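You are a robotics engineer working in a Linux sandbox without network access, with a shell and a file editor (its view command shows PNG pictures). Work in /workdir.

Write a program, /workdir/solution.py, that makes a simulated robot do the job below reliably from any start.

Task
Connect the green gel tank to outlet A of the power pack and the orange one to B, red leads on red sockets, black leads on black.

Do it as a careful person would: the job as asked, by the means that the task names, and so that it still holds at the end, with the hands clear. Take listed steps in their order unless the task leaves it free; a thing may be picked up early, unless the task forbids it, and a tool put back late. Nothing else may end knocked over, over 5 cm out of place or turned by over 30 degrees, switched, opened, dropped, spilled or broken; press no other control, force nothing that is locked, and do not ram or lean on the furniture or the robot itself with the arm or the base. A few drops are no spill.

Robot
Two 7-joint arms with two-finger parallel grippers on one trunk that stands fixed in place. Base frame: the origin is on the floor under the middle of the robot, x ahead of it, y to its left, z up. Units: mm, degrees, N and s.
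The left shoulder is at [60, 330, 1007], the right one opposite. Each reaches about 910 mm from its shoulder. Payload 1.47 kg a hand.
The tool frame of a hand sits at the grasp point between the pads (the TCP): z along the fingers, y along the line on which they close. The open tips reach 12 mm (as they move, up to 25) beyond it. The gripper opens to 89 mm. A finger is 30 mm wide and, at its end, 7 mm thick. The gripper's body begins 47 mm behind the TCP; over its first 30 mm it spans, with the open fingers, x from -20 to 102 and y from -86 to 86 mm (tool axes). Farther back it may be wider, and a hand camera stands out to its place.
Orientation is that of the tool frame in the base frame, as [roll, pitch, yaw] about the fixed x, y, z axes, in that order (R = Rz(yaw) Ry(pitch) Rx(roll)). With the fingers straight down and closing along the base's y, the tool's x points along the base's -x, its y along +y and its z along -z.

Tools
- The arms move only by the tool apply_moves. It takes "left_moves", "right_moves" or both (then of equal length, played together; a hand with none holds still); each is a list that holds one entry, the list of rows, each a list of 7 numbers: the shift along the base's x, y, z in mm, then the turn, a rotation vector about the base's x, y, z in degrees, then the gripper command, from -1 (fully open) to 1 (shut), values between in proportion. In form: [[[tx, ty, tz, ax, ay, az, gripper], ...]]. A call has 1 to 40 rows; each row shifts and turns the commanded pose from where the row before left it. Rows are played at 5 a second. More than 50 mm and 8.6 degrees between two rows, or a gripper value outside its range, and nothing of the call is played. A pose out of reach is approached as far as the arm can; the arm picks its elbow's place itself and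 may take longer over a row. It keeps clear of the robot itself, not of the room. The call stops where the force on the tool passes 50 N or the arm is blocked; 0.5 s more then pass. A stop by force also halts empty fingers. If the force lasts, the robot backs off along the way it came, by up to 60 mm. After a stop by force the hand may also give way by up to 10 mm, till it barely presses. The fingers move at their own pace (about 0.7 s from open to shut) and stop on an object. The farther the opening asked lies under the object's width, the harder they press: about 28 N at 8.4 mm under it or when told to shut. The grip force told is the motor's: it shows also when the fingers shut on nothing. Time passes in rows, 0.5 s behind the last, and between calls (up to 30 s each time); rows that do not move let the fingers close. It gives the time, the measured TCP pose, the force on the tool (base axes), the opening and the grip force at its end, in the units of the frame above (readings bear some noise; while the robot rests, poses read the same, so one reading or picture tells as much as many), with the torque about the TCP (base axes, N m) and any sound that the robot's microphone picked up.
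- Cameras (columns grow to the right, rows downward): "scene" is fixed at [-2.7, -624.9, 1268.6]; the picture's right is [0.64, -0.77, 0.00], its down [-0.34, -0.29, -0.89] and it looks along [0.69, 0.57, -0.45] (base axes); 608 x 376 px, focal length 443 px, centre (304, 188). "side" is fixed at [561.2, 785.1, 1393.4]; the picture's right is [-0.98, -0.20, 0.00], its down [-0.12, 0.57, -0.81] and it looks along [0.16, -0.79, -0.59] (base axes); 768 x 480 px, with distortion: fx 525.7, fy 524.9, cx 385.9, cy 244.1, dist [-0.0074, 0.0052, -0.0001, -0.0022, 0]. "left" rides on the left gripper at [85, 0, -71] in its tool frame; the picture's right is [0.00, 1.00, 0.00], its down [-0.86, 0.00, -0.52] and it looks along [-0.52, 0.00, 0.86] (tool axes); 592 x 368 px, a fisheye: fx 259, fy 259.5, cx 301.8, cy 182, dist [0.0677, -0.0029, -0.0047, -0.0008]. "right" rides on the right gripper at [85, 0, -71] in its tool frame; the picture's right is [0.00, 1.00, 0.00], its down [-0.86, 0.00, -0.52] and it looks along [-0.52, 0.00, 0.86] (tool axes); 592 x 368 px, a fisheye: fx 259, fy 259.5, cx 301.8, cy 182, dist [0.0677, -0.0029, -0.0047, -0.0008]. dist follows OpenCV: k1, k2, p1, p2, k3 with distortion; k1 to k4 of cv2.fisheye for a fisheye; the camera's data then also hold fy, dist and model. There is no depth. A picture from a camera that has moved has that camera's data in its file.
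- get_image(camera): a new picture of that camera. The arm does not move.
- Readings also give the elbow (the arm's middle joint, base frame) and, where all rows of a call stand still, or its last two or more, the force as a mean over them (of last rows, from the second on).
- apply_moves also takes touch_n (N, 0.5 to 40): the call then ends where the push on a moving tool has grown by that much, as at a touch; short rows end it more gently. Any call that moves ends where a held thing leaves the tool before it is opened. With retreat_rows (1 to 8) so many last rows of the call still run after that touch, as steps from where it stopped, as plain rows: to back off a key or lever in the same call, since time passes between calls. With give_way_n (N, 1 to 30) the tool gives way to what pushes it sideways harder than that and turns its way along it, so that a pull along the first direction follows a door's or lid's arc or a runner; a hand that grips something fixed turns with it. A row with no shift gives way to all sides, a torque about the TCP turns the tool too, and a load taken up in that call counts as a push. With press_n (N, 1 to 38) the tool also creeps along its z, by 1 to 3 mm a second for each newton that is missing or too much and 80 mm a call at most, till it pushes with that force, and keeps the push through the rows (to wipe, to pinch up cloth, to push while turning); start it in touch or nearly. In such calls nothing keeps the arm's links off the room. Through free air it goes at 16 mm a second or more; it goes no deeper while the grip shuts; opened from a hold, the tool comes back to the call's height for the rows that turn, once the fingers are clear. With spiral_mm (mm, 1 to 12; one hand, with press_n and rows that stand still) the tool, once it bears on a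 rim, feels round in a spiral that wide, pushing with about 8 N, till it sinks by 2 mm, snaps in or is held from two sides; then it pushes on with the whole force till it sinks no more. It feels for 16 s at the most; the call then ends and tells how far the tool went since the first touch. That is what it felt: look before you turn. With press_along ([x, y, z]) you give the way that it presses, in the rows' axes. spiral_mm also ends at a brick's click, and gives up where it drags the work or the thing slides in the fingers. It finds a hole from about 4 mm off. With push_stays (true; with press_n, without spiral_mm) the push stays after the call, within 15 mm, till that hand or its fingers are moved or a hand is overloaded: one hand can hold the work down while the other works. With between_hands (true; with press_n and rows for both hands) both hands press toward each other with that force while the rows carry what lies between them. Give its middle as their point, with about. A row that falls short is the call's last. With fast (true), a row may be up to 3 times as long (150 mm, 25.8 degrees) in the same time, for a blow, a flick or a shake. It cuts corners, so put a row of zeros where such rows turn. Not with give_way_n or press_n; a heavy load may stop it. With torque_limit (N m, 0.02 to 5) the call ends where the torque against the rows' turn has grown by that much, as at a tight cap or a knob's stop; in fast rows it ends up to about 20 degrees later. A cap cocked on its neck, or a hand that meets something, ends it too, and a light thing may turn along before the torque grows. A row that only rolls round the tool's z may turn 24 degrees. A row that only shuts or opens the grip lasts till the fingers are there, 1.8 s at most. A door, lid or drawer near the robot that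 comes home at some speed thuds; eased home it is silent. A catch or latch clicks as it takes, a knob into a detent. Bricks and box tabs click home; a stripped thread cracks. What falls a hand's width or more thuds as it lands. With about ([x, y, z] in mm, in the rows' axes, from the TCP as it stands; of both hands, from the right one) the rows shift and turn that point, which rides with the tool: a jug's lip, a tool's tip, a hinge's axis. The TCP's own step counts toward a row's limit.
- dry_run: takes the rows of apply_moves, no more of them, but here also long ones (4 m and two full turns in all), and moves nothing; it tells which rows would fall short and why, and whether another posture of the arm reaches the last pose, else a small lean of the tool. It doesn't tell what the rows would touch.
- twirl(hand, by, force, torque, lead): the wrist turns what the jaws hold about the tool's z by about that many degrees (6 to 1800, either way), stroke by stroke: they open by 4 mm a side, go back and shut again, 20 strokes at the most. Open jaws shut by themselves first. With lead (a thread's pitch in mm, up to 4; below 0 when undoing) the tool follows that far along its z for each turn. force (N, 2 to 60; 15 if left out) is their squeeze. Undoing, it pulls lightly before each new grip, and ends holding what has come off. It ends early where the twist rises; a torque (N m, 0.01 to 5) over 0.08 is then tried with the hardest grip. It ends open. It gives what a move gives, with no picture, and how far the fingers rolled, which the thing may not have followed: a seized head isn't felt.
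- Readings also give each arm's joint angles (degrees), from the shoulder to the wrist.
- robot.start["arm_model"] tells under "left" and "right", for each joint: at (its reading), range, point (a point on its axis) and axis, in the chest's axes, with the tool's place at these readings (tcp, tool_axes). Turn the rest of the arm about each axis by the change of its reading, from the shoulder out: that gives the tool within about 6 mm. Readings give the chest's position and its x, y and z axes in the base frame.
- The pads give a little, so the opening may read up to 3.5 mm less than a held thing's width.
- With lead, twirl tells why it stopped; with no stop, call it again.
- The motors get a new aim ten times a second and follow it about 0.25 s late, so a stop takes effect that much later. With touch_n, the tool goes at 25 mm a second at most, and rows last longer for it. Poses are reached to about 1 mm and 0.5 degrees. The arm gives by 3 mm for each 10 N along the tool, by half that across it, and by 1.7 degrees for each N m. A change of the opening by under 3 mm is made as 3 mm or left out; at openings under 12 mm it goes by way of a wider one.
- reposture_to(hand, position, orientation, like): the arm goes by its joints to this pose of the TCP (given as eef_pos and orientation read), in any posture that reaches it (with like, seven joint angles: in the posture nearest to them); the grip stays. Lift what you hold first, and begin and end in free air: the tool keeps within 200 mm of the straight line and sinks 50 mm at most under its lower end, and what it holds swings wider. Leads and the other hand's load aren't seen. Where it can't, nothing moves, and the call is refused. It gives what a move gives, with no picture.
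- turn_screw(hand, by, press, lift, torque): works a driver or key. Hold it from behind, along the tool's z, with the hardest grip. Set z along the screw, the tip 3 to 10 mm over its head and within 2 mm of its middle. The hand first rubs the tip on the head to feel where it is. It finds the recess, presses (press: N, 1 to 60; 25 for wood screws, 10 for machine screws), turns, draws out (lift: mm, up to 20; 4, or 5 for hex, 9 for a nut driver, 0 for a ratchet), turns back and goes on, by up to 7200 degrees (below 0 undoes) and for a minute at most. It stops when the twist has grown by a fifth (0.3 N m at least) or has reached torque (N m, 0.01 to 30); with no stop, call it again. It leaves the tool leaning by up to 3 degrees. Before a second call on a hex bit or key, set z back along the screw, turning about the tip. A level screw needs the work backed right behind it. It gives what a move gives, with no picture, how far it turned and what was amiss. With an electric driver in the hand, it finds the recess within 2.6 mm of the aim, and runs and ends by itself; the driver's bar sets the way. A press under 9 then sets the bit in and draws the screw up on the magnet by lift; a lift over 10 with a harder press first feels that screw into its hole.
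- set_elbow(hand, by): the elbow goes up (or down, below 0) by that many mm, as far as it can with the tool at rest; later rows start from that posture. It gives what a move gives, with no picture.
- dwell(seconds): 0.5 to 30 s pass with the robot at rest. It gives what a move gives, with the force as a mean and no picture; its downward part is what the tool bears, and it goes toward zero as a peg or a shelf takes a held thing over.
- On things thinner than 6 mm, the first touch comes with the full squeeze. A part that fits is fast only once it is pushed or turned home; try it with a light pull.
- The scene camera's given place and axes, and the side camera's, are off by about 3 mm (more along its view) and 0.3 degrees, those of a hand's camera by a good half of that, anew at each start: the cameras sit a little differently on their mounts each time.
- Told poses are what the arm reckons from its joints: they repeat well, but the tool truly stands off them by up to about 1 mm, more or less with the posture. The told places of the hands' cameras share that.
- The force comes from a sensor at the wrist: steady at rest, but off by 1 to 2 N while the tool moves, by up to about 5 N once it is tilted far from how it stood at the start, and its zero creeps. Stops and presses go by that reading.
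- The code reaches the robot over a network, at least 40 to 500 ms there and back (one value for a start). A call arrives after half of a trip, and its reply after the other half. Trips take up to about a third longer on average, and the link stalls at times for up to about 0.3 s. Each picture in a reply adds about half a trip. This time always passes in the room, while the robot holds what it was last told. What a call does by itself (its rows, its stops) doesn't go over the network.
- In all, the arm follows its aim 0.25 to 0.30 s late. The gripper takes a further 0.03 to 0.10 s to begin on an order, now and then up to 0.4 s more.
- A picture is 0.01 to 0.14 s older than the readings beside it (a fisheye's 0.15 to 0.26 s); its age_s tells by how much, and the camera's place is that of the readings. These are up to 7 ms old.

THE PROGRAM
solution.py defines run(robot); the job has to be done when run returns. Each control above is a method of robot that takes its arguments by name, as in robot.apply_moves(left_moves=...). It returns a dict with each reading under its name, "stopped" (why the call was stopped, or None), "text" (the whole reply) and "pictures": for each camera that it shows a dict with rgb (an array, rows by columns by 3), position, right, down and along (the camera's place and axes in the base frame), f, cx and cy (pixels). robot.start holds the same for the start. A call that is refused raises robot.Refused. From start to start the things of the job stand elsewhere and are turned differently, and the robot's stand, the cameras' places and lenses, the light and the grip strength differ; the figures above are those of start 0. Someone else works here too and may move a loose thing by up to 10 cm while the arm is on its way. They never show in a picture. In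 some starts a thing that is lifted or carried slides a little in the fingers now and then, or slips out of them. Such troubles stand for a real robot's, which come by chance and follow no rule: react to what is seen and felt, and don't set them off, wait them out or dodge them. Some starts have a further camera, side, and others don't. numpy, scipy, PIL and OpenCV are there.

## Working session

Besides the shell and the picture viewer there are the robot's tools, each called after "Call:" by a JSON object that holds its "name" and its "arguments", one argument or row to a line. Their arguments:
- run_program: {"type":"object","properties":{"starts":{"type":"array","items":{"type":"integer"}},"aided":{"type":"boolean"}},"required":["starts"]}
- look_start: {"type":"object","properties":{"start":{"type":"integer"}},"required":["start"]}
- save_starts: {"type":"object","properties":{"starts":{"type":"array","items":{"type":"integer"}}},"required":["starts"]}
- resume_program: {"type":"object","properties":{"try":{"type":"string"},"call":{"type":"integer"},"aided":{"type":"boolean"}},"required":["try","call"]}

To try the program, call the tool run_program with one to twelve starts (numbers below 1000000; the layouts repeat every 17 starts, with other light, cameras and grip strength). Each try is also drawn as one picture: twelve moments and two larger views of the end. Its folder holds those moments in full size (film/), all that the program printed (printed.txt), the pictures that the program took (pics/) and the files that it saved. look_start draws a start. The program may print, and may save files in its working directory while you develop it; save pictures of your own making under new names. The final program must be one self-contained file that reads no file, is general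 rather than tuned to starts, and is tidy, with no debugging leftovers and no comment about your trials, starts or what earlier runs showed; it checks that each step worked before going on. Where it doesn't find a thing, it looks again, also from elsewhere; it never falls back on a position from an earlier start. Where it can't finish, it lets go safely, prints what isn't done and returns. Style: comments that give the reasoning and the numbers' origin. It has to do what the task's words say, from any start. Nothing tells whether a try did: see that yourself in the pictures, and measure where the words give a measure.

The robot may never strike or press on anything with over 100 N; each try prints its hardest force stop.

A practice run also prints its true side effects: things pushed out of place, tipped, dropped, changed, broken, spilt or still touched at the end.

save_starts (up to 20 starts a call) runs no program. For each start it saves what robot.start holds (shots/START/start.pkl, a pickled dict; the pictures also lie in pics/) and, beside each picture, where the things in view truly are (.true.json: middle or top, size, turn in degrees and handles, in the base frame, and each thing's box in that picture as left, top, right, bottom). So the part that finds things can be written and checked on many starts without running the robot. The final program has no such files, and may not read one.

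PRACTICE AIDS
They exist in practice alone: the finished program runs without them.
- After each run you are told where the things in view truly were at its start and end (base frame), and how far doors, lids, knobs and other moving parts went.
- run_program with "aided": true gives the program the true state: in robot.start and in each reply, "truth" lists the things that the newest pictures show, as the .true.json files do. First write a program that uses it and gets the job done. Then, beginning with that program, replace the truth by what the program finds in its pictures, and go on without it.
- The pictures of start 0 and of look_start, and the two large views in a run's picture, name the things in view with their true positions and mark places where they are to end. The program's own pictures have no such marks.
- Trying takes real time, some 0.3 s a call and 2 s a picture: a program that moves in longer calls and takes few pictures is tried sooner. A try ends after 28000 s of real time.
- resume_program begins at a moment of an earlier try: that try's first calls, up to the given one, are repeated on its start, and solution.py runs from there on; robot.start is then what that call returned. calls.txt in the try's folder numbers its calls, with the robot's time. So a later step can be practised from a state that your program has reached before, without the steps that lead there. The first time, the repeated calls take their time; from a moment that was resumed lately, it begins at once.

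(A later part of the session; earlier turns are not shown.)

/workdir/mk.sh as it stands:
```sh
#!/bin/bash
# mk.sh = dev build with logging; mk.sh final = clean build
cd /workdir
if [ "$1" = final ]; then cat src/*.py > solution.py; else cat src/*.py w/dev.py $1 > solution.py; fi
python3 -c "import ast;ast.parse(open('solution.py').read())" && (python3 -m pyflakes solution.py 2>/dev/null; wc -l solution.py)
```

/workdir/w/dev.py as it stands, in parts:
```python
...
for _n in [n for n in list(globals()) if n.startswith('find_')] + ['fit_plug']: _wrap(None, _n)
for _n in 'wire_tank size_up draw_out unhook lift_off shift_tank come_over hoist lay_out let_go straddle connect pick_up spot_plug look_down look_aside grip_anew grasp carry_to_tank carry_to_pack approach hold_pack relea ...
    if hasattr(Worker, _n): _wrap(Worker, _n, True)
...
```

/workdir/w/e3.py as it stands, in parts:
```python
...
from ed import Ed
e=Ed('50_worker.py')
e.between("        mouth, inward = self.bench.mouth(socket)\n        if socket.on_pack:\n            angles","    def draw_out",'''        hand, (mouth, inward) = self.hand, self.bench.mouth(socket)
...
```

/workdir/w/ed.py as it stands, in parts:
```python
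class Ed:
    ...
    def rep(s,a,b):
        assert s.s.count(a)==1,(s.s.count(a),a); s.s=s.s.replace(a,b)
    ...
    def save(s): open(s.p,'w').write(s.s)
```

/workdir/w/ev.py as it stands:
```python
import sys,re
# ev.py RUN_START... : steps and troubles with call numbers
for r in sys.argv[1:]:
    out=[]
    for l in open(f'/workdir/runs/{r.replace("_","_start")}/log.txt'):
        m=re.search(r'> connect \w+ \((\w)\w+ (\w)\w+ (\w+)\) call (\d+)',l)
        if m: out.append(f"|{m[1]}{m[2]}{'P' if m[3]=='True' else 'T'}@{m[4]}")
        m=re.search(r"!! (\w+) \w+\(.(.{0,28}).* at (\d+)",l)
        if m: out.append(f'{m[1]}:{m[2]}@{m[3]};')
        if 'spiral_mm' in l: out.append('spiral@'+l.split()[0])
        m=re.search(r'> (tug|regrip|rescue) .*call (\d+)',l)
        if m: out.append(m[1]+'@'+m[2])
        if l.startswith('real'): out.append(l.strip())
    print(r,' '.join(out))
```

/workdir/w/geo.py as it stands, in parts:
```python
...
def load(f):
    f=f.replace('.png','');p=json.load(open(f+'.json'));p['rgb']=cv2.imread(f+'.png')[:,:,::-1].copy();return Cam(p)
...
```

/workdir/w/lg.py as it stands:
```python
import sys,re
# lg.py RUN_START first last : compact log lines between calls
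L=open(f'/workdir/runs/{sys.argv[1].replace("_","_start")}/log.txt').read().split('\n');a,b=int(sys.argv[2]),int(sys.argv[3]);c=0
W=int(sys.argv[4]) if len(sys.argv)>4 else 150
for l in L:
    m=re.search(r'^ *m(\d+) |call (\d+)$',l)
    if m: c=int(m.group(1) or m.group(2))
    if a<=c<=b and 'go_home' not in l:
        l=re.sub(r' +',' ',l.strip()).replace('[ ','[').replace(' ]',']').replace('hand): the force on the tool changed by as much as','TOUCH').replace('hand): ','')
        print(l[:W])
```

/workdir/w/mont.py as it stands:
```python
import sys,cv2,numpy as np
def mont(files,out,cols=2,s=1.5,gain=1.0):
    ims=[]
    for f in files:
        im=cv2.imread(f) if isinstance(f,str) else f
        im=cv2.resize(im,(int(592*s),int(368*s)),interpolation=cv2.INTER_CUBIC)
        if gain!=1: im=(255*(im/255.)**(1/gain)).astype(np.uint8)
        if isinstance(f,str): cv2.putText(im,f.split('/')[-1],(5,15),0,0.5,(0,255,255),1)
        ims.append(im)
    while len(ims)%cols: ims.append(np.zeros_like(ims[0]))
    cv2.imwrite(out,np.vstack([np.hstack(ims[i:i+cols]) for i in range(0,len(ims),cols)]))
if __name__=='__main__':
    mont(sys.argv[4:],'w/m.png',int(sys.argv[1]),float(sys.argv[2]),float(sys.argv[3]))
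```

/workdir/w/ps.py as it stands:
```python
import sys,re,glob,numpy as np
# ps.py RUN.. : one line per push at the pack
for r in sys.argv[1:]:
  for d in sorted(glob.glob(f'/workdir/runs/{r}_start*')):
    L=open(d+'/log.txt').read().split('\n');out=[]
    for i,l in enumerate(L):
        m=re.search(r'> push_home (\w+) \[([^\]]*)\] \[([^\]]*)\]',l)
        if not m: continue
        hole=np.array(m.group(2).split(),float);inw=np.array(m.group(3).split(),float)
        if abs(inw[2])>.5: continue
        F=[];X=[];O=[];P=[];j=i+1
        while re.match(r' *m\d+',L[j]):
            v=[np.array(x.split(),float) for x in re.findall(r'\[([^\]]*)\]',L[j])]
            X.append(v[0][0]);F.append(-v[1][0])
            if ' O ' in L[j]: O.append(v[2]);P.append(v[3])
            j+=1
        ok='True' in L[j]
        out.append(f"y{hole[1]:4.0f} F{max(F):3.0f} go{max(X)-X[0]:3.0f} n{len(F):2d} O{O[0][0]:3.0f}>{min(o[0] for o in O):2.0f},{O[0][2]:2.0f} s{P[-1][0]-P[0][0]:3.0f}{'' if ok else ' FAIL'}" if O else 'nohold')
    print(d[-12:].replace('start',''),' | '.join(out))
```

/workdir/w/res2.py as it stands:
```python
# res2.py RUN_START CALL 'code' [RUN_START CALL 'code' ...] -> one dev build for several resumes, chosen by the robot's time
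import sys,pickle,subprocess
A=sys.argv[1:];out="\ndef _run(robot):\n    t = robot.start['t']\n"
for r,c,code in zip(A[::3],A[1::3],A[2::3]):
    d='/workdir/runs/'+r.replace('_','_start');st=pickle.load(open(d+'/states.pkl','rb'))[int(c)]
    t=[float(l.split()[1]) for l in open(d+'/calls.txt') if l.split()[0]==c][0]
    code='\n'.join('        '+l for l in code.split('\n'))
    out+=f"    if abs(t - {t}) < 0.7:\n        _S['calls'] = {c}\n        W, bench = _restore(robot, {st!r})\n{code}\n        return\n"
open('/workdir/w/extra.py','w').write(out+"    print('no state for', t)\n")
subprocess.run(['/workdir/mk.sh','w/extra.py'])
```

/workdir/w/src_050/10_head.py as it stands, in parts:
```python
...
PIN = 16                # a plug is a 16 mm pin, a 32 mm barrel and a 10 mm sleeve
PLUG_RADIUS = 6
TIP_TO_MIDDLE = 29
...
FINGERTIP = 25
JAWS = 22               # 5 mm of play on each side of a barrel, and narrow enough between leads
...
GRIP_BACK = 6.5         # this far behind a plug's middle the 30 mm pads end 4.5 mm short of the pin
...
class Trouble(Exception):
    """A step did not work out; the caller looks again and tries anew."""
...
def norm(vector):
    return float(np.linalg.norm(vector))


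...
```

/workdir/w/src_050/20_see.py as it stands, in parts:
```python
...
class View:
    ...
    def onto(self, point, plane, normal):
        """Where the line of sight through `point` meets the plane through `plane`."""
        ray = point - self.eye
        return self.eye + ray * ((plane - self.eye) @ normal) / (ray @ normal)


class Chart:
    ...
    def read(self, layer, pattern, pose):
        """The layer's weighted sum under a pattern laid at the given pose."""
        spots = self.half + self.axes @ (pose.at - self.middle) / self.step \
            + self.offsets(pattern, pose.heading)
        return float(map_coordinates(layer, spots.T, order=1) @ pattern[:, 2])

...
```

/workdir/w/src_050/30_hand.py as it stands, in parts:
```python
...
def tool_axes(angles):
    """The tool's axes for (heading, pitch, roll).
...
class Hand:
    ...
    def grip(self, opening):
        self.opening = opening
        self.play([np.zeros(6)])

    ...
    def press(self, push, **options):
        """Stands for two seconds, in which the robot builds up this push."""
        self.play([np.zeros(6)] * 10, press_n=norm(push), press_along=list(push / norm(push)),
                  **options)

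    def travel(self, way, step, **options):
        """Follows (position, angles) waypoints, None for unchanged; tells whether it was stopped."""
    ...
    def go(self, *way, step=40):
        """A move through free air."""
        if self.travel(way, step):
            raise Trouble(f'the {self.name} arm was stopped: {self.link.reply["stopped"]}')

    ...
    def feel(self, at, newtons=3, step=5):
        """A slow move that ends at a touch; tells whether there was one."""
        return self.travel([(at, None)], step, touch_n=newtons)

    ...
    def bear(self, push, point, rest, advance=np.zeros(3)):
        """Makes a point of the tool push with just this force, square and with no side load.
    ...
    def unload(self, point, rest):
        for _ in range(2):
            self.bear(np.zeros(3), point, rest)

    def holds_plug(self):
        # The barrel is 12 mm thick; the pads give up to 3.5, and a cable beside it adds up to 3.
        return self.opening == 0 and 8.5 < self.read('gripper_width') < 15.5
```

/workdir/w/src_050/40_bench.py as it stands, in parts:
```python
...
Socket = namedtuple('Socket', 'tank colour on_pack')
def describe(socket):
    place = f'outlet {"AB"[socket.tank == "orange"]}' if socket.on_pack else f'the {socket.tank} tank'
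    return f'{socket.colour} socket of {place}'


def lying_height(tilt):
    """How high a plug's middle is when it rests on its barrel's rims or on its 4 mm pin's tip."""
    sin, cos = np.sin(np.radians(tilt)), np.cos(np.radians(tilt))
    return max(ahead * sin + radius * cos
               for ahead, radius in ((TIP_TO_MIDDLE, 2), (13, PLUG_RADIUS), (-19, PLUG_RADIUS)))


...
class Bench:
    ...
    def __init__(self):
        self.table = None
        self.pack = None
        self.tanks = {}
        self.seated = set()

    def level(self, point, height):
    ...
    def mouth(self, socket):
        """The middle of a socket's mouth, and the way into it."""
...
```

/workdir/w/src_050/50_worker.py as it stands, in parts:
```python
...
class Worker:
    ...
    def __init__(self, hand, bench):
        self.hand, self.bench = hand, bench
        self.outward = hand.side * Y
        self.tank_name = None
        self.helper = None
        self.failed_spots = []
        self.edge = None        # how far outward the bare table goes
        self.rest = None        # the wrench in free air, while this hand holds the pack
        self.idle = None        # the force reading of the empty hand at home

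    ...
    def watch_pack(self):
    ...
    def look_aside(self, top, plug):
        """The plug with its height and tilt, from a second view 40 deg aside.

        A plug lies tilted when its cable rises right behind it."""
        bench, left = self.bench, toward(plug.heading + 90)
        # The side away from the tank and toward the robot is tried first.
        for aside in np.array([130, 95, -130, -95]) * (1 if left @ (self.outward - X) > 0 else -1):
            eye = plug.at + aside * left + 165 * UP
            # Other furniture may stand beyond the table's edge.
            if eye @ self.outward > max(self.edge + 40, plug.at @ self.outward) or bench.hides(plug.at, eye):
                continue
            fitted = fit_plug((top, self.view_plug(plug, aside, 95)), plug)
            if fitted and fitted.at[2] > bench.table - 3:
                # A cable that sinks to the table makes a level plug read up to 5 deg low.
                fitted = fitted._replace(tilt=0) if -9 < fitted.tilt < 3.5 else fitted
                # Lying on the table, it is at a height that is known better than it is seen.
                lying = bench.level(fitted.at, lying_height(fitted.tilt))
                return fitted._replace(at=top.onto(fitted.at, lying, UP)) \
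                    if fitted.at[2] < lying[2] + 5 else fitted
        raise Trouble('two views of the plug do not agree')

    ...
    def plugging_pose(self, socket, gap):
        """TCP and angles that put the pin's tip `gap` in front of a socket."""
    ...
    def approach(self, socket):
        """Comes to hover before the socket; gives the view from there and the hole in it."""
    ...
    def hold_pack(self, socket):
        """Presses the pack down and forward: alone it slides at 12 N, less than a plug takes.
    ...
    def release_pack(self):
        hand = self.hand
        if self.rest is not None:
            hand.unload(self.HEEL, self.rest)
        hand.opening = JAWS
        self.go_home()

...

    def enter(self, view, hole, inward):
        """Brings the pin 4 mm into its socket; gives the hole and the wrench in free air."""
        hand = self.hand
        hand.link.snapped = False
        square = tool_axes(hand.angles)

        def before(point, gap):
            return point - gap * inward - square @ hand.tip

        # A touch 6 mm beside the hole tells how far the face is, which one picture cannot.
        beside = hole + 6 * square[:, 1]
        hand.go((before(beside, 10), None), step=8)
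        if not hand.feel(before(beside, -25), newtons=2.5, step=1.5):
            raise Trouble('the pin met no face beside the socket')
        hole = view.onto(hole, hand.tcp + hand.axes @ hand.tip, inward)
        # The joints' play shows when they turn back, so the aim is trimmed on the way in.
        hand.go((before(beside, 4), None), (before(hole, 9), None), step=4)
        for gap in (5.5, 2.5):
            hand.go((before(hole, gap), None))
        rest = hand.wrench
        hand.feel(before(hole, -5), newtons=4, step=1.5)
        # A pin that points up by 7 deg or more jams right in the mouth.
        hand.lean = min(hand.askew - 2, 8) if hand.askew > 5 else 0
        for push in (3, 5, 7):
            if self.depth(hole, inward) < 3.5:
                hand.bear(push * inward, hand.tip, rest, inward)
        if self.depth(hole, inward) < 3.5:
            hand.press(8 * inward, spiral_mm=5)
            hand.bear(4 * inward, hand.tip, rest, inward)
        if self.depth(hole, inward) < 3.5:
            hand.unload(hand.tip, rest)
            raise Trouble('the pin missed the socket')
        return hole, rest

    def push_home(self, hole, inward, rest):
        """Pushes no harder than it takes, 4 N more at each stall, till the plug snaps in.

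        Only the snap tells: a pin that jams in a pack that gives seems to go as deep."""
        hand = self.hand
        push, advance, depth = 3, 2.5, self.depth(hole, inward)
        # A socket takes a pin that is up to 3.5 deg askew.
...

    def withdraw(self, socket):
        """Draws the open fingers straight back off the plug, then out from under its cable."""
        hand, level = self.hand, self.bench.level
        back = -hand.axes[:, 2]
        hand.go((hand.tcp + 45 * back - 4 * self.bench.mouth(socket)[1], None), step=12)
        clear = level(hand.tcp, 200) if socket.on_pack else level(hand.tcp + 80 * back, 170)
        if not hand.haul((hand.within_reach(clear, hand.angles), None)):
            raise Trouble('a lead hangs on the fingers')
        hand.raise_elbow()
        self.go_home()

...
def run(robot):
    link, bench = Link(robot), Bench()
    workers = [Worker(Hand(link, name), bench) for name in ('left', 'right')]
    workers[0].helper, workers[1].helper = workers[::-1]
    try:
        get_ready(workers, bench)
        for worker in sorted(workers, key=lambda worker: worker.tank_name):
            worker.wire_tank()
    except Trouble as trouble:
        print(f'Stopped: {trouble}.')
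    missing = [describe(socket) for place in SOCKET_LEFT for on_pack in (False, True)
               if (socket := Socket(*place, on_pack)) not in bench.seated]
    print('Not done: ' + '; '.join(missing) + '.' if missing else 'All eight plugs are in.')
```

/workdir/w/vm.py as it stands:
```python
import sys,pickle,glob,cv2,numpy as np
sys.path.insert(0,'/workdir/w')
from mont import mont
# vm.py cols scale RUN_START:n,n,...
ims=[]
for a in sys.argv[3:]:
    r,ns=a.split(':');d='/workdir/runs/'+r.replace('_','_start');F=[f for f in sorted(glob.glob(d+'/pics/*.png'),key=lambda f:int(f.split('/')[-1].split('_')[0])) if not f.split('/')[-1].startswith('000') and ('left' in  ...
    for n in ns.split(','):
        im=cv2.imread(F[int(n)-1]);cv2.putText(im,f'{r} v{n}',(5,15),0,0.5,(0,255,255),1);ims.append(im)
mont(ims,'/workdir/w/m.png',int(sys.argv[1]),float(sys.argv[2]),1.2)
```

```bash
cd /workdir; python3 w/ev.py 051_170013 | cut -c1-220; C=$(grep '!!' runs/051_start170013/log.txt | head -1 | awk '{print $NF}'); python3 w/lg.py 051_170013 $((C-14)) $((C+16)) 330
```

```text
051_170013 |grT@22 |grP@88 |gbT@158 |gbP@201 |obT@253 |obP@298 grasp:the fingers shut on no plug'@311; |orT@395 |orP@436 real 1859.42
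m297 r t629 11 [674.1 -311.2 910.7] F [0.8 1.5 0.8] w 21.6 J [-35 36 17 111 97 74 -148]
= haul right ([673.8 -311.1 910.4] None) -> True
m298 r t635 20 [551.6 -342.4 1029.8] F [0.6 0.5 0.9] w 21.6 J [-28 -13 24 126 10 46 -9]
> connect right (orange black True) call 298
> spot_plug right black call 298
v40 right (b [755 -193 834] -35 1) (b [659 -361 746] -87 90) (r [569 -359 746] -97 90) (r [564 -403 746] -96 90)
= find_tank v40 orange [680.7 -204.6 802.4] (230 180) -> (0.67 ([680.9 -203.1 802.4] -173.22))
= find_pack v40 [726.4 -22.9 834.4] (190 200) -> (0.53 ([726.4 -22.2 834.4] -0.85))
= find_plugs v40 [671.2 -342.7 746.4] (260 330) -> (([570.9 -358.9 746.4] -7.60 red 1.06 0.00 0) ([565.9 -402.9 746.4] -6.78 red 0.99 0.00 0) ([660.2 -361.1 746.4] 3.32 black 0.72 0.11 0) ([735.6 -661.5 746.4] 94.22 black 0.69 0.00 0) ([606.6 -561.4 746.4] 168.77 black 0.42 0.26 0))
< spot_plug ([660.2 -361.1 746.4] 3.32 black 0.72 0.11 0)
> pick_up right ([660.2 -361.1 746.4] 3.32 black 0.72 0.11 0) call 299
> look_down right ([660.2 -361.1 746.4] 3.32 black 0.72 0.11 0) call 299
m300 r t640 6 [634.8 -361.9 861.3] F [-0.1 0.5 1.1] w 21.6 J [-24 29 25 99 -14 55 3]
v41 right (r [641 7 780] 89 90) (b [641 49 780] 89 90) (b [755 -193 834] -35 1) (b [659 -361 746] -87 90) (r [569 -359 746] -97 90) (r [564 -403 746] -96 90)
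= find_plugs v41 [660.2 -361.1 746.4] (130 130) -> (([568. -358.7 746.4] -8.04 red 1.11 0.00 0) ([658.1 -365.3 746.4] -8.05 black 0.74 0.12 0))
< look_down (v41 ([658.1 -365.3 746.4] -8.05 black 0.74 0.12 0))
> look_aside right v41 ([658.1 -365.3 746.4] -8.05 black 0.74 0.12 0) call 301
m302 r t643 5 [615.1 -491.3 841.4] F [0.4 0.9 0.8] w 21.6 J [-32 30 19 100 -12 53 -1]
v42 right (b [755 -193 834] -35 1) (b [659 -361 746] -87 90) (r [569 -359 746] -97 90) (r [564 -403 746] -96 90)
= fit_plug (v41 v42) ([658.1 -365.3 746.4] -8.05 black 0.74 0.12 0) -> ([657.7 -361.4 739.] 2.70 black 0.74 0.12 -20.03)
< look_aside ([662.1 -361.2 752.5] 2.70 black 0.74 0.12 -20.03)
> grasp right ([662.1 -361.2 752.5] 2.70 black 0.74 0.12 -20.03) call 303
> straddle right [675.1 -360.6 769.] (2.70 -20.03 0) call 303
m304 r t648 5 [694.9 -368.9 840.] F [0. 1. 0.6] w 21.6 J [-6 70 14 26 -14 103 -2]
m305 r t650 4 [685.8 -358.8 796.7] F [-0.3 1.1 0.7] w 21.6 J [-3 66 3 41 -4 93 -4]
m306 r t651 4 [679.9 -360.4 782.5] F [0.3 0.8 0.8] w 21.6 J [-4 64 3 47 -4 89 -3]
m307 r t654 11 [676.4 -360. 772.1] F [0. 1.2 1.5] w 21.6 J [-4 63 3 51 -4 87 -3] TOUCH
m308 r t655 2 [676.5 -359.9 773.1] F [-0.1 1.2 0.7] w 21.6 J [-4 63 3 50 -4 87 -3]
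m309 r t656 1 [676.7 -360. 773.2] F [0.2 1.2 0.7] w 14.4 J [-4 63 3 49 -4 88 -4]
m310 r t658 6 [675.8 -360.7 771.] F [0.1 1.2 1.6] w 14.4 J [-4 63 3 51 -4 86 -3] TOUCH
m311 r t659 1 [677.4 -360. 774.6] F [0.9 1.8 5.8] w 0.0 J [-4 62 3 51 -4 86 -3]
!! grasp Trouble('the fingers shut on no plug') at 311
> recover right black call 311
> lay_out right black call 311
> let_go right call 311
m312 r t660 1 [677.2 -360. 774.6] F [0. 1. 0.7] w 22.0 J [-4 62 3 51 -4 86 -3]
m313 r t662 5 [677.8 -358.7 818.4] F [0.3 0.9 0.5] w 22.0 J [-3 61 3 47 -4 93 -3]
m314 r t666 13 [550.9 -343.1 1030.9] F [0.7 0.8 0.6] w 22.0 J [-6 -12 4 126 2 46 -3]
> spot_plug right black call 314
v43 right (b [755 -193 834] -35 0) (b [651 -361 746] -48 91) (r [569 -360 746] -103 90) (r [564 -403 746] -96 90)
= find_tank v43 orange [680.9 -203.1 802.4] (230 180) -> (0.66 ([680.6 -203.1 802.4] -173.12))
= find_pack v43 [726.4 -22.2 834.4] (190 200) -> (0.51 ([726.1 -22.7 834.4] -1.00))
= find_plugs v43 [670.6 -343.7 746.4] (260 330) -> (([565.3 -403. 746.4] -7.11 red 1.02 0.00 0) ([570.8 -360.8 746.4] -13.55 red 1.00 0.00 0) ([652.7 -360.2 746.4] 42.28 black 0.96 0.05 0) ([735.6 -662.3 746.4] 94.41 black 0.71 0.00 0))
= find_plugs v43 [670.6 -343.7 808.4] (260 330) -> (([579.3 -358.6 808.4] -13.27 red 0.93 0.00 0) ([575.3 -393.6 808.4] -6.80 red 0.92 0.00 0) ([647.3 -355.7 808.4] 42.35 black 0.87 0.05 0) ([762.6 -197.1 808.4] -134.03 black 0.41 0.27 0))
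= find_plugs v43 [670.6 -343.7 840.4] (260 330) -> (([583.9 -357.4 840.4] -13.03 red 0.84 0.00 0) ([580.3 -388.8 840.4] -6.77 red 0.81 0.00 0) ([644.4 -353.4 840.4] 42.38 black 0.77 0.04 0) ([745.6 -213.2 840.4] -135.00 black 0.41 0.27 0) ([634.5 -55.8 840.4] -181.18 red 0.50 0.00 0))
m316 r t676 5 [692.3 -381.7 1029.7] F [0.6 0.7 1.] w 22.0 J [-7 16 2 93 2 51 -6]
v44 right (b [755 -193 834] -35 0) (b [651 -361 746] -48 91) (r [569 -360 746] -103 90) (r [564 -403 746] -96 90)
= find_tank v44 orange [680.6 -203.1 802.4] (230 180) -> (0.74 ([682.1 -204.3 802.4] -173.18))
= find_pack v44 [726.1 -22.7 834.4] (190 200) -> (0.55 ([726.9 -22.7 834.4] -1.03))
= find_plugs v44 [811.9 -382.2 746.4] (260 330) -> (([571.3 -360.8 746.4] -14.00 red 0.96 0.00 0) ([653. -360.7 746.4] 41.16 black 0.92 0.06 0) ([685. -502.6 746.4] 184.72 black 0.45 0.00 0))
= find_plugs v44 [811.9 -382.2 808.4] (260 330) -> (([670.7 -362.6 808.4] 41.30 black 0.90 0.05 0) ([601.4 -364.8 808.4] -13.38 red 0.77 0.00 0))
= find_plugs v44 [811.9 -382.2 840.4] (260 330) -> (([679.9 -363.6 840.4] 41.38 black 0.82 0.04 0) ([618.2 -367.1 840.4] -13.25 red 0.75 0.00 0))
m318 r t685 6 [520.4 -442.2 1030.3] F [0.6 0.9 0.9] w 22.0 J [-12 -15 -3 129 6 47 -19]
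v45 right (b [755 -193 834] -35 0) (b [651 -361 746] -48 91) (r [569 -360 746] -103 90) (r [564 -403 746] -96 90)
= find_tank v45 orange [682.1 -204.3 802.4] (230 180) -> (0.65 ([680.5 -205.2 802.4] -173.04))
= find_pack v45 [726.9 -22.7 834.4] (190 200) -> (0.11 ([725.8 -24.9 834.4] -0.73))
= find_plugs v45 [640.5 -442.9 746.4] (260 330) -> (([565.4 -403.4 746.4] -7.57 red 1.04 0.00 0) ([652.6 -360.6 746.4] 41.81 black 0.98 0.04 0) ([569.8 -361.2 746.4] -14.30 red 0.92 0.00 0) ([731.9 -759.3 746.4] -96.71 black 0.52 0.09 0))
= find_plugs v45 [640.5 -442.9 808.4] (260 330) -> (([570.2 -410.3 808.4] -7.41 red 0.99 0.00 0) ([573.8 -375.3 808.4] -13.95 red 0.90 0.00 0) ([642.5 -372.2 808.4] 41.84 black 0.89 0.04 0) ([780.9 -159.2 808.4] 78.54 black 0.53 0.05 0) ([755.1 -207.7 808.4] -155.45 black 0.42 0.31 0))
= find_plugs v45 [640.5 -442.9 840.4] (260 330) -> (([572.5 -413.8 840.4] -7.25 red 0.91 0.00 0) ([575.8 -382.6 840.4] -13.78 red 0.85 0.00 0) ([637.2 -378.2 840.4] 41.88 black 0.80 0.03 0) ([760.9 -186.5 840.4] 78.20 black 0.51 0.03 0) ([745. -221.7 840.4] -124.37 black 0.48 0.41 0) ([573.5 -767.4 840.4] -178.92 black 0.43 0.00
m320 r t696 8 [562.4 -171.7 1030.2] F [0.4 0.7 0.7] w 22.0 J [-2 -5 21 118 -7 48 23]
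v46 right (r [567 160 834] -133 0) (r [641 7 780] 89 90) (b [641 49 780] 89 90) (b [717 161 834] -149 0) (b [755 -193 834] -35 0) (b [651 -361 746] -48 91) (r [569 -360 746] -103 90) (r [564 -403 746] -96 90)
= find_tank v46 orange [680.5 -205.2 802.4] (230 180) -> (0.71 ([680.9 -201.5 802.4] -173.17))
= find_pack v46 [726.9 -22.7 834.4] (190 200) -> (0.52 ([726.8 -21.6 834.4] -0.95))
= find_plugs v46 [682.1 -172.5 746.4] (260 330) -> (([570.5 -360. 746.4] -12.66 red 1.04 0.00 0) ([652.1 -360.7 746.4] 42.80 black 0.88 0.07 0) ([565.9 -402.4 746.4] -5.98 red 0.83 0.00 0))
= find_plugs v46 [682.1 -172.5 808.4] (260 330) -> (([581.5 -330. 808.4] -12.38 red 1.03 0.00 0) ([577.2 -365.1 808.4] -5.75 red 0.86 0.00 0) ([648.6 -328.2 808.4] 43.02 black 0.84 0.06 0) ([588.3 -447.4 808.4] 173.03 black 0.45 0.00 0) ([606.3 -446.9 808.4] -183.77 black 0.45 0.04 0) ([566.6 -449. 808.4] 170.74 black 0.41 0.02 
= find_plugs v46 [682.1 -172.5 840.4] (260 330) -> (([587. -314.5 840.4] -12.10 red 0.94 0.00 0) ([583.2 -345.9 840.4] -5.75 red 0.87 0.00 0) ([646.8 -311.4 840.4] 43.11 black 0.80 0.05 0) ([567.9 146.2 840.4] -95.25 red 0.48 0.42 0) ([588.3 -420.1 840.4] -185.93 black 0.45 0.00 0) ([564.7 131.6 840.4] -82.75 red 0.43 0.50 0) ([
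m322 r t706 7 [551.4 -342. 1030.3] F [0.7 0.8 0.5] w 22.0 J [-8 -12 6 126 3 46 -4]
< spot_plug ([652.6 -360.6 746.4] 41.81 black 0.98 0.04 0)
> pick_up right ([652.6 -360.6 746.4] 41.81 black 0.98 0.04 0) call 322
> look_down right ([652.6 -360.6 746.4] 41.81 black 0.98 0.04 0) call 322
m323 r t709 9 [634.2 -376.8 861.1] F [0. 0.9 0.5] w 22.0 J [-8 26 4 100 -2 54 -45]
v47 right (r [641 7 780] 89 90) (b [755 -193 834] -35 0) (b [651 -361 746] -48 91) (r [569 -360 746] -103 90) (r [564 -403 746] -96 90)
= find_plugs v47 [652.6 -360.6 746.4] (130 130) -> (([568.2 -360.2 746.4] -12.91 red 1.03 0.00 0) ([651. -362.5 746.4] 41.72 black 0.93 0.07 0))
< look_down (v47 ([651. -362.5 746.4] 41.72 black 0.93 0.07 0))
> look_aside right v47 ([651. -362.5 746.4] 41.72 black 0.93 0.07 0) call 324
m325 r t711 5 [718.1 -476.5 841.8] F [-0.1 1.2 0.7] w 22.0 J [-14 49 2 66 -2 66 -53]
v48 right (b [755 -193 834] -35 0) (b [651 -361 746] -48 91) (r [569 -360 746] -103 90) (r [564 -403 746] -96 90)
= fit_plug (v47 v48) ([651. -362.5 746.4] 41.72 black 0.93 0.07 0) -> ([650.7 -362.5 743.9] 42.14 black 0.93 0.07 -5.33)
< look_aside ([651.3 -361.9 746.4] 42.14 black 0.93 0.07 0)
> grasp right ([651.3 -361.9 746.4] 42.14 black 0.93 0.07 0) call 326
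> straddle right [656.2 -357.5 765.4] (42.14 0 0) call 326
m327 r t716 5 [656.8 -357.5 841.] F [0. 1. 0.9] w 22.0 J [-6 32 4 94 -3 54 -43]
```

```bash
cd /workdir && python3 w/vm.py 2 1.25 051_170013:41,42; grep -h "= fit_plug" runs/0{22,24,32,45,51}_start*/log.txt | python3 -c "
import sys,re,numpy as np
R=[]
for l in sys.stdin:
    m=re.search(r'\) \(\[([^\]]*)\] (\S+) \w+ (\S+) .*-> \(\[([^\]]*)\] (\S+) \w+ (\S+) \S+ (\S+)\)',l)
    if m: R.append((float(m.group(7)),float(m.group(4).split()[2])-float(m.group(1).split()[2])+6,float(m.group(6)),(float(m.group(5))-float(m.group(2))+180)%360-180))
R=np.array(R);print(len(R),np.percentile(R[:,0],[1,5,50,95,99]),np.percentile(R[:,1],[1,5,50,95,99]))
for r in sorted(map(tuple,R)):
    if r[0]<-8 or r[0]>8 or r[1]<1: print(np.round(r,2))
"
```

```text
452 [-17.7605  -6.344   -3.785   -0.24    13.0926] [-2.198  0.4    4.4    8.3   10.   ]
[-37.76   4.6    0.6    0.65]
[-35.37   4.7    0.65  -0.09]
[-24.67  28.7    1.02   0.06]
[-20.65   2.2    0.71  11.02]
[-20.03  -1.4    0.74  10.75]
[-15.58   6.5    0.79   0.06]
[-12.61   1.9    1.08  -0.18]
[-12.29   1.     0.94   0.11]
[-11.43   3.4    0.49  10.3 ]
[-10.33   8.5    0.88  -0.54]
[-9.98  0.2   0.7   0.32]
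[-9.07  0.    0.71  0.85]
[-8.5  -0.6   0.72  0.15]
[-8.36 -1.    0.71 -0.01]
[-7.84  0.    0.64  0.07]
[-7.63  0.7   0.72  0.01]
[-7.57 -0.9   0.65  0.1 ]
[-6.41  0.8   0.63  0.04]
[-6.29  0.8   0.86 -0.03]
[-6.19 -2.3   1.01  0.13]
[-5.56  0.6   1.11  0.43]
[-5.51  0.2   1.13  0.6 ]
[-5.28  0.5   1.    0.52]
[-5.06  0.4   1.05 -0.02]
[-5.04 -2.6   1.   -0.11]
[-5.02  0.4   1.11  0.01]
[-4.74 -0.9   1.05 -0.06]
[-4.63  0.8   0.85 -0.01]
[-4.57  0.6   1.03  0.  ]
[-4.49 -1.9   1.11 -0.59]
[-4.2   0.7   0.91 -0.02]
[-4.1  -0.6   1.05  0.53]
[-3.96 -0.2   1.04 -0.01]
[-3.71 -0.3   0.93 -0.01]
[-2.75  0.    1.04 -0.07]
[-2.67  0.4   1.05 -0.11]
[-2.66 -2.1   1.01 -0.09]
[-2.22  0.    1.    0.03]
[ -1.02 -46.5    0.77  -0.65]
[-1.02 -1.    1.09 -0.01]
[ -0.96 -86.2    0.79  -1.01]
[ 1.48e+00 -8.49e+01  7.40e-01  3.00e-02]
[1.65 0.5  0.83 0.01]
[10.96  6.8   0.96 -0.09]
[12.14  5.3   0.93  0.35]
[12.26  7.9   0.89 -0.04]
[12.46  7.5   1.01 -0.1 ]
[12.73  6.5   1.03  0.04]
[13.47  9.    0.9   0.03]
[14.04 10.    0.96 -0.09]
[14.24  7.    1.01  0.12]
[14.9  4.5  0.9  0.2]
[17.71 10.4   0.8  -0.21]
```

View /workdir/w/m.png

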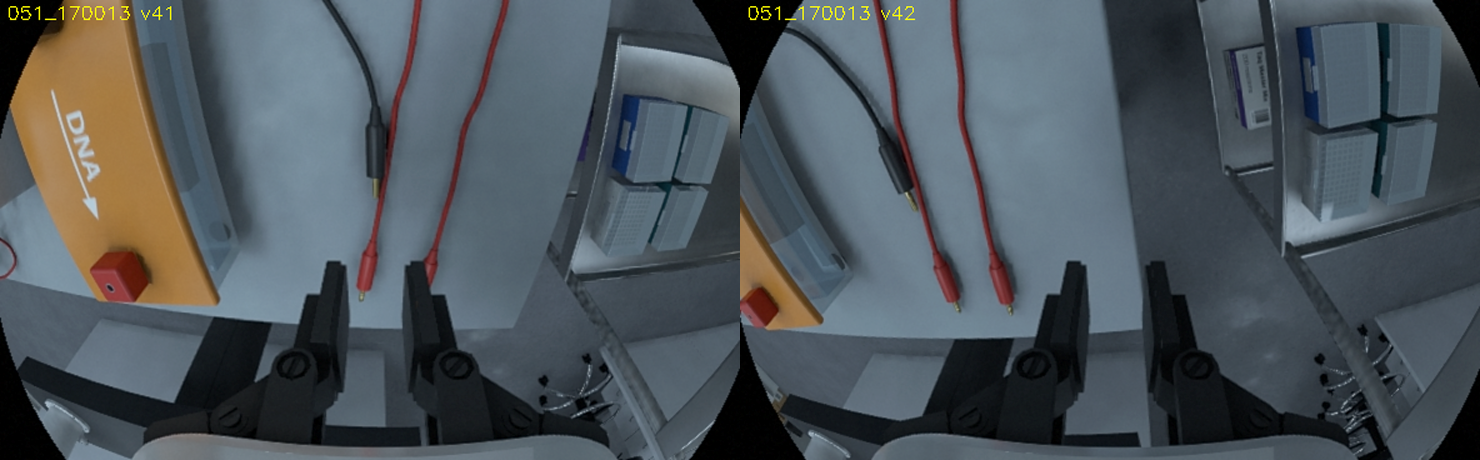

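```bash
cd /workdir && python3 - <<'E'
import re,glob,numpy as np
for d in sorted(sum((glob.glob(f'runs/0{r}_start*') for r in (17,22,24,32,45,51)),[])):
    L=open(d+'/log.txt').read().split('\n')
    for i,l in enumerate(L):
        m=re.search(r'= fit_plug .*-> \(\[([^\]]*)\] (\S+) \w+ (\S+) \S+ (\S+)\)',l)
        if m and float(m.group(4))<-9:
            at=np.array(m.group(1).split(),float)
            v=next(L[j] for j in range(i,0,-1) if re.match(r' *v\d+ ',L[j]))
            T=[(np.array(a.split(),float),int(y),int(t)) for a,y,t in re.findall(r'\(\w \[([^\]]*)\] (\S+) (\d+)\)',v)]
            t=min(T,key=lambda t:np.linalg.norm(t[0]-at))
            nxt=next((x.strip()[:70] for x in L[i:] if '!!' in x or 'held truth' in x),'')
            print(d[5:],at,'tilt',m.group(4),'truth',t,'|',nxt)
E
```

```text
022_start68013 [ 661.3 -361.   742.3] tilt -20.65 truth (array([ 659., -361.,  746.]), -87, 90) | !! straddle Trouble('a pose is out of reach') at 321
022_start68013 [611.3 -13.4 748.6] tilt -10.33 truth (array([610., -11., 748.]), 2, 98) | held truth centre in tool [-8.4 0.5 24.4] tilt 98
024_start102002 [630.7 347.9 747.4] tilt -15.58 truth (array([632., 346., 750.]), 95, 102) | held truth centre in tool [-8.1 0.8 24.7] tilt 98
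024_start102002 [642.5 232.4 744.3] tilt -11.43 truth (array([645., 233., 746.]), 48, 90) | !! grasp Trouble('there is no room for the fingers at the plug') at 39
024_start102002 [627.9 215.5 807.6] tilt -35.37 truth (array([645., 233., 746.]), 48, 90) | !! grasp Trouble('the fingers shut on no plug') at 412
024_start102002 [627.6 212.7 807.5] tilt -37.76 truth (array([643., 233., 746.]), 48, 90) | !! grasp Trouble('the fingers shut on no plug') at 437
024_start119001 [671.1 270.6 741.7] tilt -12.29 truth (array([674., 269., 748.]), -5, 97) | held truth centre in tool [-5.4 0.1 22.1] tilt 97
024_start119001 [674.5 269.3 742.6] tilt -12.61 truth (array([678., 267., 748.]), 0, 97) | held truth centre in tool [-4.4 0.2 21.9] tilt 97
032_start136002 [ 670.8 -258.7  740.1] tilt -9.07 truth (array([ 672., -258.,  746.]), -68, 90) | !! grasp Trouble('there is no room for the fingers at the plug') at 50
032_start136002 [ 670.5 -258.7  740.3] tilt -9.98 truth (array([ 672., -258.,  746.]), -68, 90) | !! grasp Trouble('there is no room for the fingers at the plug') at 52
032_start136012 [566.9 -51.1 768.8] tilt -24.67 truth (array([569., -53., 765.]), 79, 114) | held truth centre in tool [-7.8 -0.8 18.1] tilt 114
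051_start170013 [ 657.7 -361.4  739. ] tilt -20.03 truth (array([ 659., -361.,  746.]), -87, 90) | !! grasp Trouble('the fingers shut on no plug') at 311
```

```bash
cd /workdir && python3 - <<'E'
import sys; sys.path.insert(0,'w')
from ed import Ed
e=Ed('50_worker.py')
e.rep('''                # A cable that sinks to the table makes a level plug read up to 5 deg low.
                fitted = fitted._replace(tilt=0) if -9 < fitted.tilt < 3.5 else fitted
''','''                # A cable that sinks to the table makes a level plug read up to 5 deg low, and one
                # that runs beside it may give a tilt at which it would stick deep in the table.
                if -9 < fitted.tilt < 3.5 or fitted.at[2] < bench.table + lying_height(fitted.tilt) - 9:
                    fitted = fitted._replace(tilt=0)
''')
e.rep('''        self.rest = None        # the wrench in free air, while this hand holds the pack
''','''        self.rest = None        # the wrench in free air, just before this hand bears on something
''')
s=open('src/50_worker.py').read()
e.save()
s=open('src/50_worker.py').read()
a=s.index('    def enter(self, view, hole, inward):'); b=s.index('    def withdraw(self, socket):')
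new='''    def enter(self, view, hole, inward):
        """Brings the pin 4 mm into its socket; gives the hole."""
        hand = self.hand
        hand.link.snapped, self.rest = False, hand.wrench
        square = tool_axes(hand.angles)

        def before(point, gap):
            return point - gap * inward - square @ hand.tip

        # A touch 6 mm beside the hole tells how far the face is, which one picture cannot.
        beside = hole + 6 * square[:, 1]
        hand.go((before(beside, 10), None), step=8)
        if not hand.feel(before(beside, -25), newtons=2.5, step=1.5):
            raise Trouble('the pin met no face beside the socket')
        hole = view.onto(hole, hand.tcp + hand.axes @ hand.tip, inward)
        # The joints' play shows when they turn back, so the aim is trimmed on the way in.
        hand.go((before(beside, 4), None), (before(hole, 9), None), step=4)
        for gap in (5.5, 2.5):
            hand.go((before(hole, gap), None))
        self.rest = hand.wrench
        hand.feel(before(hole, -5), newtons=4, step=1.5)
        # A pin that points up by 7 deg or more jams right in the mouth.
        hand.lean = min(hand.askew - 2, 8) if hand.askew > 5 else 0
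        for push in (3, 5, 7):
            if self.depth(hole, inward) < 3.5:
                hand.bear(push * inward, hand.tip, self.rest, inward)
        if self.depth(hole, inward) < 3.5:
            hand.press(8 * inward, spiral_mm=5)
            hand.bear(4 * inward, hand.tip, self.rest, inward)
        if self.depth(hole, inward) < 3.5:
            hand.unload(hand.tip, self.rest)
            raise Trouble('the pin missed the socket')
        return hole

    def push_home(self, hole, inward):
        """Pushes no harder than it takes, 4 N more at each stall, till the plug snaps in.

        Only the snap tells: a pin that jams in a pack that gives seems to go as deep."""
        hand = self.hand
        push, advance, depth = 3, 2.5, self.depth(hole, inward)
        # A socket takes a pin that is up to 3.5 deg askew.
        leans = sorted((lean for lean in range(-8, 9, 4) if abs(lean - hand.lean) > 2),
                       key=lambda lean: abs(lean - hand.askew))
        while not hand.link.snapped and push < (42 if depth > 8.8 else 24) and depth < PIN + 6:
            if hand.bear(push * inward, hand.tip, self.rest, advance * inward):
                break
            before, depth = depth, self.depth(hole, inward)
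            if depth > before + 0.7 and (self.rest - hand.wrench)[:3] @ inward < push + 2:
                advance = 2.5
            elif depth < 8.8 and push > 10 and leans:
                # The spring only begins at 10 mm; a stall before that means that the pin is askew.
                hand.lean, push, advance = leans.pop(0), 3, 0.5
            else:
                push, advance = push + 4, 0.5
        hand.unload(hand.tip, self.rest)
        return hand.link.snapped

    def seat(self, socket, hole):
        """Pushes a plug home and lets go of it."""
        try:
            if socket.on_pack:
                self.helper.hold_pack(socket)
            if not self.push_home(hole, self.bench.mouth(socket)[1]):
                raise Trouble('the plug did not snap in')
            self.bench.seated.add(socket)
            self.hand.grip(JAWS)
        finally:
            if socket.on_pack:
                self.helper.release_pack()

    def back_out(self, hole, inward):
        """Draws the pin out with 6 N, half of what would drag the pack along; False if it sticks."""
        hand = self.hand
        while (depth := self.depth(hole, inward)) > 0:
            hand.bear(-6 * inward, hand.tip, self.rest)
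            if self.depth(hole, inward) > depth - 1:
                hand.unload(hand.tip, self.rest)
                return False
        hand.go((hand.tcp - (depth + self.HOVER) * inward, None), step=4)
        return True

    def grip_anew(self, socket, hole):
        """Takes a deep, square hold of a plug that sticks part way in; gives where the hole is now.

        The socket's spring holds it 10 to 15 mm in.  A push of over 26 N may have squeezed it out
        past the fingertips, or turned the pack under the other hand so that the pin binds."""
        hand, bench = self.hand, self.bench
        hand.grip(JAWS)
        if socket.on_pack:
            offset = hole - bench.mouth(socket)[0]
            self.helper.watch_pack()
            hole = bench.mouth(socket)[0] + offset
        hand.tip, hand.askew = np.array([-GRIP_BACK - TIP_TO_MIDDLE, 0, FINGERTIP - PLUG_RADIUS]), 0
        angles = self.plugging_pose(socket, 0)[1]
        at = hole + 11 * bench.mouth(socket)[1] - tool_axes(angles) @ hand.tip
        hand.travel([(at, angles)], 5, touch_n=3)
        hand.grip(0)
        if not hand.holds_plug():
            raise Trouble('the plug has slipped out')
        return hole

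    def plug_in(self, socket):
        """Tries four times.  A plug that will then go neither in nor out is left where it is."""
        hand, bench, stuck = self.hand, self.bench, False
        for _ in range(4):
            if stuck:
                hole = self.grip_anew(socket, hole)
            else:
                view, hole = self.approach(socket)
            inward = bench.mouth(socket)[1]
            try:
                if not stuck:
                    hole = self.enter(view, hole, inward)
                self.seat(socket, hole)
            except Trouble as trouble:
                print(f'{describe(socket)}: {trouble}')
            if socket in bench.seated:
                return
            stuck = not (hand.holds_plug() and self.back_out(hole, inward))
        if not (stuck and hand.holds_plug()):
            raise Trouble('the plug would not go in')
        hand.grip(JAWS)
        bench.seated.add(socket)
        bench.part_way.add(socket)

'''
s=s[:a]+new+s[b:]
s=s.replace('''               if (socket := Socket(*place, on_pack)) not in bench.seated]''','''               if (socket := Socket(*place, on_pack)) not in bench.seated - bench.part_way]''')
open('src/50_worker.py','w').write(s)
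e=Ed('40_bench.py')
e.rep('''        self.seated = set()
''','''        self.seated = set()     # the sockets that have a plug in them
        self.part_way = set()   # those of them whose plug has not snapped home
''')
e.save()
E
sed -i 's/grip_anew grasp/grip_anew back_out plug_in grasp/' w/dev.py; ./mk.sh; diff <(cat w/src_050/*.py) <(cat src/*.py) | grep -c '^[<>]'; python3 - <<'E'
import pickle
st=pickle.load(open('/workdir/runs/051_start170002/states.pkl','rb'))[221]
print(str(st)[:200]); 
d=st[1]
print(d['bench'][1]['pack'], d['hands'][2][0][1]['tip'], d['hands'][2][0][1]['angles'], d['hands'][2][1][1]['angles'])
E
```

```text
1657 solution.py
117
('D', {'bench': ('D', {'table': ('A', 740.0), 'pack': ('N', 'Pose', [('A', [724.6387127818665, -17.51142845854846, 834.0]), ('A', 2.2525193477875574)]), 'tanks': ('D', {'green': ('N', 'Pose', [('A', [
('N', 'Pose', [('A', [724.6387127818665, -17.51142845854846, 834.0]), ('A', 2.2525193477875574)]) ('A', [-37.04575525328975, 0.11127554986254275, 20.005359724335488]) ('A', [-177.74748065221243, 0.0, 0.0]) ('A', [0.0, 20.0, 0.0])
```

```bash
cd /workdir && python3 w/res2.py 051_170002 221 'w = W[0]; s = Socket("green", "black", True); hole = np.array([650.4, 51.3, 779.4])
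w.rest = np.array([-1.1, -.4, -.3, .1, -.1, 0]); w.hand.tip = np.array([-35., 0, 18.5]); W[1].hand.opening = JAWS
def once(name, fake):
    def f(*a):
        delattr(w, name); return fake()
    setattr(w, name, f)
once("approach", lambda: (None, hole)); once("enter", lambda: hole); once("seat", lambda: None)
w.plug_in(s); w.withdraw(s); print(s in bench.seated, bench.part_way)' && sed -i -E 's/abs\(t - 54[0-9.]+\)/abs(t - 598.1)/' solution.py && grep -o "abs(t - [0-9.]*)" solution.py
```

```text
1673 solution.py
abs(t - 598.1)
```

Call:
{"name": "resume_program", "arguments": {
  "try": "050_start170002",
  "call": 232,
  "aided": true
}}

```text
start 170002: the program ran to its end; ended at 598 s after 0 calls; force stops 0; side effects: gel lead black a is still touched; gel lead red a is still touched; picture: runs/055_start170002/film.png
truly, at the start (base frame, mm): red lead middle [787.0, 304.0, 743.0]; red banana plug middle [637.0, 260.0, 746.0], turned -83.0 degrees; red banana plug middle [636.0, 300.0, 746.0], turned -87.0 degrees; black lead middle [728.0, 312.0, 744.0]; black banana plug middle [575.0, 343.0, 746.0], turned -112.0 degrees; black banana plug middle [593.0, 387.0, 746.0], turned -110.0 degrees; black lead middle [777.0, -348.0, 742.0]; black banana plug middle [640.0, -276.0, 746.0], turned -109.0 degrees; black banana plug middle [625.0, -318.0, 746.0], turned -109.0 degrees; red lead middle [710.0, -502.0, 727.0]; red banana plug middle [588.0, -416.0, 746.0], turned -121.0 degrees; red banana plug middle [565.0, -455.0, 746.0], turned -121.0 degrees; electrophoresis tank middle [666.0, -187.0, 780.0], turned -179.0 degrees; gel power pack middle [727.0, -13.0, 787.0], turned -88.0 degrees
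truly, at the end (base frame, mm): red lead middle [619.0, 152.0, 829.0]; red banana plug middle [596.0, 155.0, 834.0], turned -149.0 degrees; red banana plug middle [643.0, 16.0, 780.0], turned 89.0 degrees; black lead middle [652.0, 154.0, 832.0]; black banana plug middle [745.0, 159.0, 835.0], turned 27.0 degrees; black banana plug middle [642.0, 56.0, 780.0], turned 154.0 degrees; black lead middle [777.0, -348.0, 742.0]; black banana plug middle [640.0, -276.0, 746.0], turned -109.0 degrees; black banana plug middle [625.0, -318.0, 746.0], turned -109.0 degrees; red lead middle [710.0, -502.0, 727.0]; red banana plug middle [588.0, -416.0, 746.0], turned -121.0 degrees; red banana plug middle [565.0, -455.0, 746.0], turned -121.0 degrees; electrophoresis tank middle [670.0, 157.0, 780.0], turned -179.0 degrees; gel power pack middle [732.0, -12.0, 787.0], turned -91.0 degrees; electrophoresis tank middle [666.0, -187.0, 780.0], turned -179.0 degrees; wiring chart middle [973.0, -83.0, 891.0], turned -104.0 degrees
ck (most recent call last):
  File "solution.py", line 1655, in run
    try: _run(_R(robot))
         ~~~~^^^^^^^^^^^
  File "solution.py", line 1671, in _run
    w.plug_in(s); w.withdraw(s); print(s in bench.seated, bench.part_way)
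    ~~~~~~~~~^^^
  File "solution.py", line 1602, in g
    if isinstance(a[0], Worker): _state(a[0])
                                 ~~~~~~^^^^^^
  File "solution.py", line 1589, in _state
    _pk.dump(_S['states'], open('states.pkl', 'wb'))
    ~~~~~~~~^^^^^^^^^^^^^^^^^^^^^^^^^^^^^^^^^^^^^^^^
AttributeError: Can't get local object '_run.<locals>.once.<locals>.f'
```

```bash
cd /workdir && d=$(ls -d runs/0*_start170002 | tail -1); sed -E 's/ +/ /g; s/\[ /[/g' $d/log.txt | cut -c1-200
```

```text
> plug_in left (green black True) call 221
 Traceback (most recent call last):
 File "solution.py", line 1655, in run
 try: _run(_R(robot))
 ~~~~^^^^^^^^^^^
 File "solution.py", line 1671, in _run
 w.plug_in(s); w.withdraw(s); print(s in bench.seated, bench.part_way)
 ~~~~~~~~~^^^
 File "solution.py", line 1602, in g
 if isinstance(a[0], Worker): _state(a[0])
 ~~~~~~^^^^^^
 File "solution.py", line 1589, in _state
 _pk.dump(_S['states'], open('states.pkl', 'wb'))
 ~~~~~~~~^^^^^^^^^^^^^^^^^^^^^^^^^^^^^^^^^^^^^^^^
AttributeError: Can't get local object '_run.<locals>.once.<locals>.f'

 real 0.00
```

```bash
cd /workdir && python3 w/res2.py 051_170002 221 'w = W[0]; s = Socket("green", "black", True); hole = np.array([650.4, 51.3, 779.4])
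w.rest = np.array([-1.1, -.4, -.3, .1, -.1, 0]); w.hand.tip = np.array([-35., 0, 18.5]); W[1].hand.opening = JAWS
def once(name, fake):
    real = getattr(Worker, name)
    def f(*a):
        setattr(Worker, name, real); return fake()
    setattr(Worker, name, f)
once("approach", lambda: (None, hole)); once("enter", lambda: hole); once("seat", lambda: None)
w.plug_in(s); w.withdraw(s); print(s in bench.seated, bench.part_way)' && sed -i -E 's/abs\(t - 54[0-9.]+\)/abs(t - 598.1)/' solution.py
```

```text
1674 solution.py
```

Call:
{"name": "resume_program", "arguments": {
  "try": "050_start170002",
  "call": 232,
  "aided": true
}}

```text
start 170002: the program ran to its end; ended at 658 s after 27 calls; force stops 0; side effects: none; picture: runs/056_start170002/film.png
truly, at the start (base frame, mm): red lead middle [787.0, 304.0, 743.0]; red banana plug middle [637.0, 260.0, 746.0], turned -83.0 degrees; red banana plug middle [636.0, 300.0, 746.0], turned -87.0 degrees; black lead middle [728.0, 312.0, 744.0]; black banana plug middle [575.0, 343.0, 746.0], turned -112.0 degrees; black banana plug middle [593.0, 387.0, 746.0], turned -110.0 degrees; black lead middle [777.0, -348.0, 742.0]; black banana plug middle [640.0, -276.0, 746.0], turned -109.0 degrees; black banana plug middle [625.0, -318.0, 746.0], turned -109.0 degrees; red lead middle [710.0, -502.0, 727.0]; red banana plug middle [588.0, -416.0, 746.0], turned -121.0 degrees; red banana plug middle [565.0, -455.0, 746.0], turned -121.0 degrees; electrophoresis tank middle [666.0, -187.0, 780.0], turned -179.0 degrees; gel power pack middle [727.0, -13.0, 787.0], turned -88.0 degrees
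truly, at the end (base frame, mm): red lead middle [618.0, 152.0, 829.0]; red banana plug middle [596.0, 155.0, 834.0], turned -148.0 degrees; red banana plug middle [643.0, 16.0, 780.0], turned 89.0 degrees; black lead middle [654.0, 156.0, 833.0]; black banana plug middle [745.0, 159.0, 835.0], turned 26.0 degrees; black banana plug middle [644.0, 57.0, 780.0], turned -139.0 degrees; black lead middle [777.0, -348.0, 742.0]; black banana plug middle [640.0, -276.0, 746.0], turned -109.0 degrees; black banana plug middle [625.0, -318.0, 746.0], turned -109.0 degrees; red lead middle [710.0, -502.0, 727.0]; red banana plug middle [588.0, -416.0, 746.0], turned -121.0 degrees; red banana plug middle [565.0, -455.0, 746.0], turned -121.0 degrees; electrophoresis tank middle [666.0, -187.0, 780.0], turned -179.0 degrees; electrophoresis tank middle [671.0, 157.0, 780.0], turned -179.0 degrees; gel power pack middle [732.0, -12.0, 787.0], turned -91.0 degrees
True set()
```

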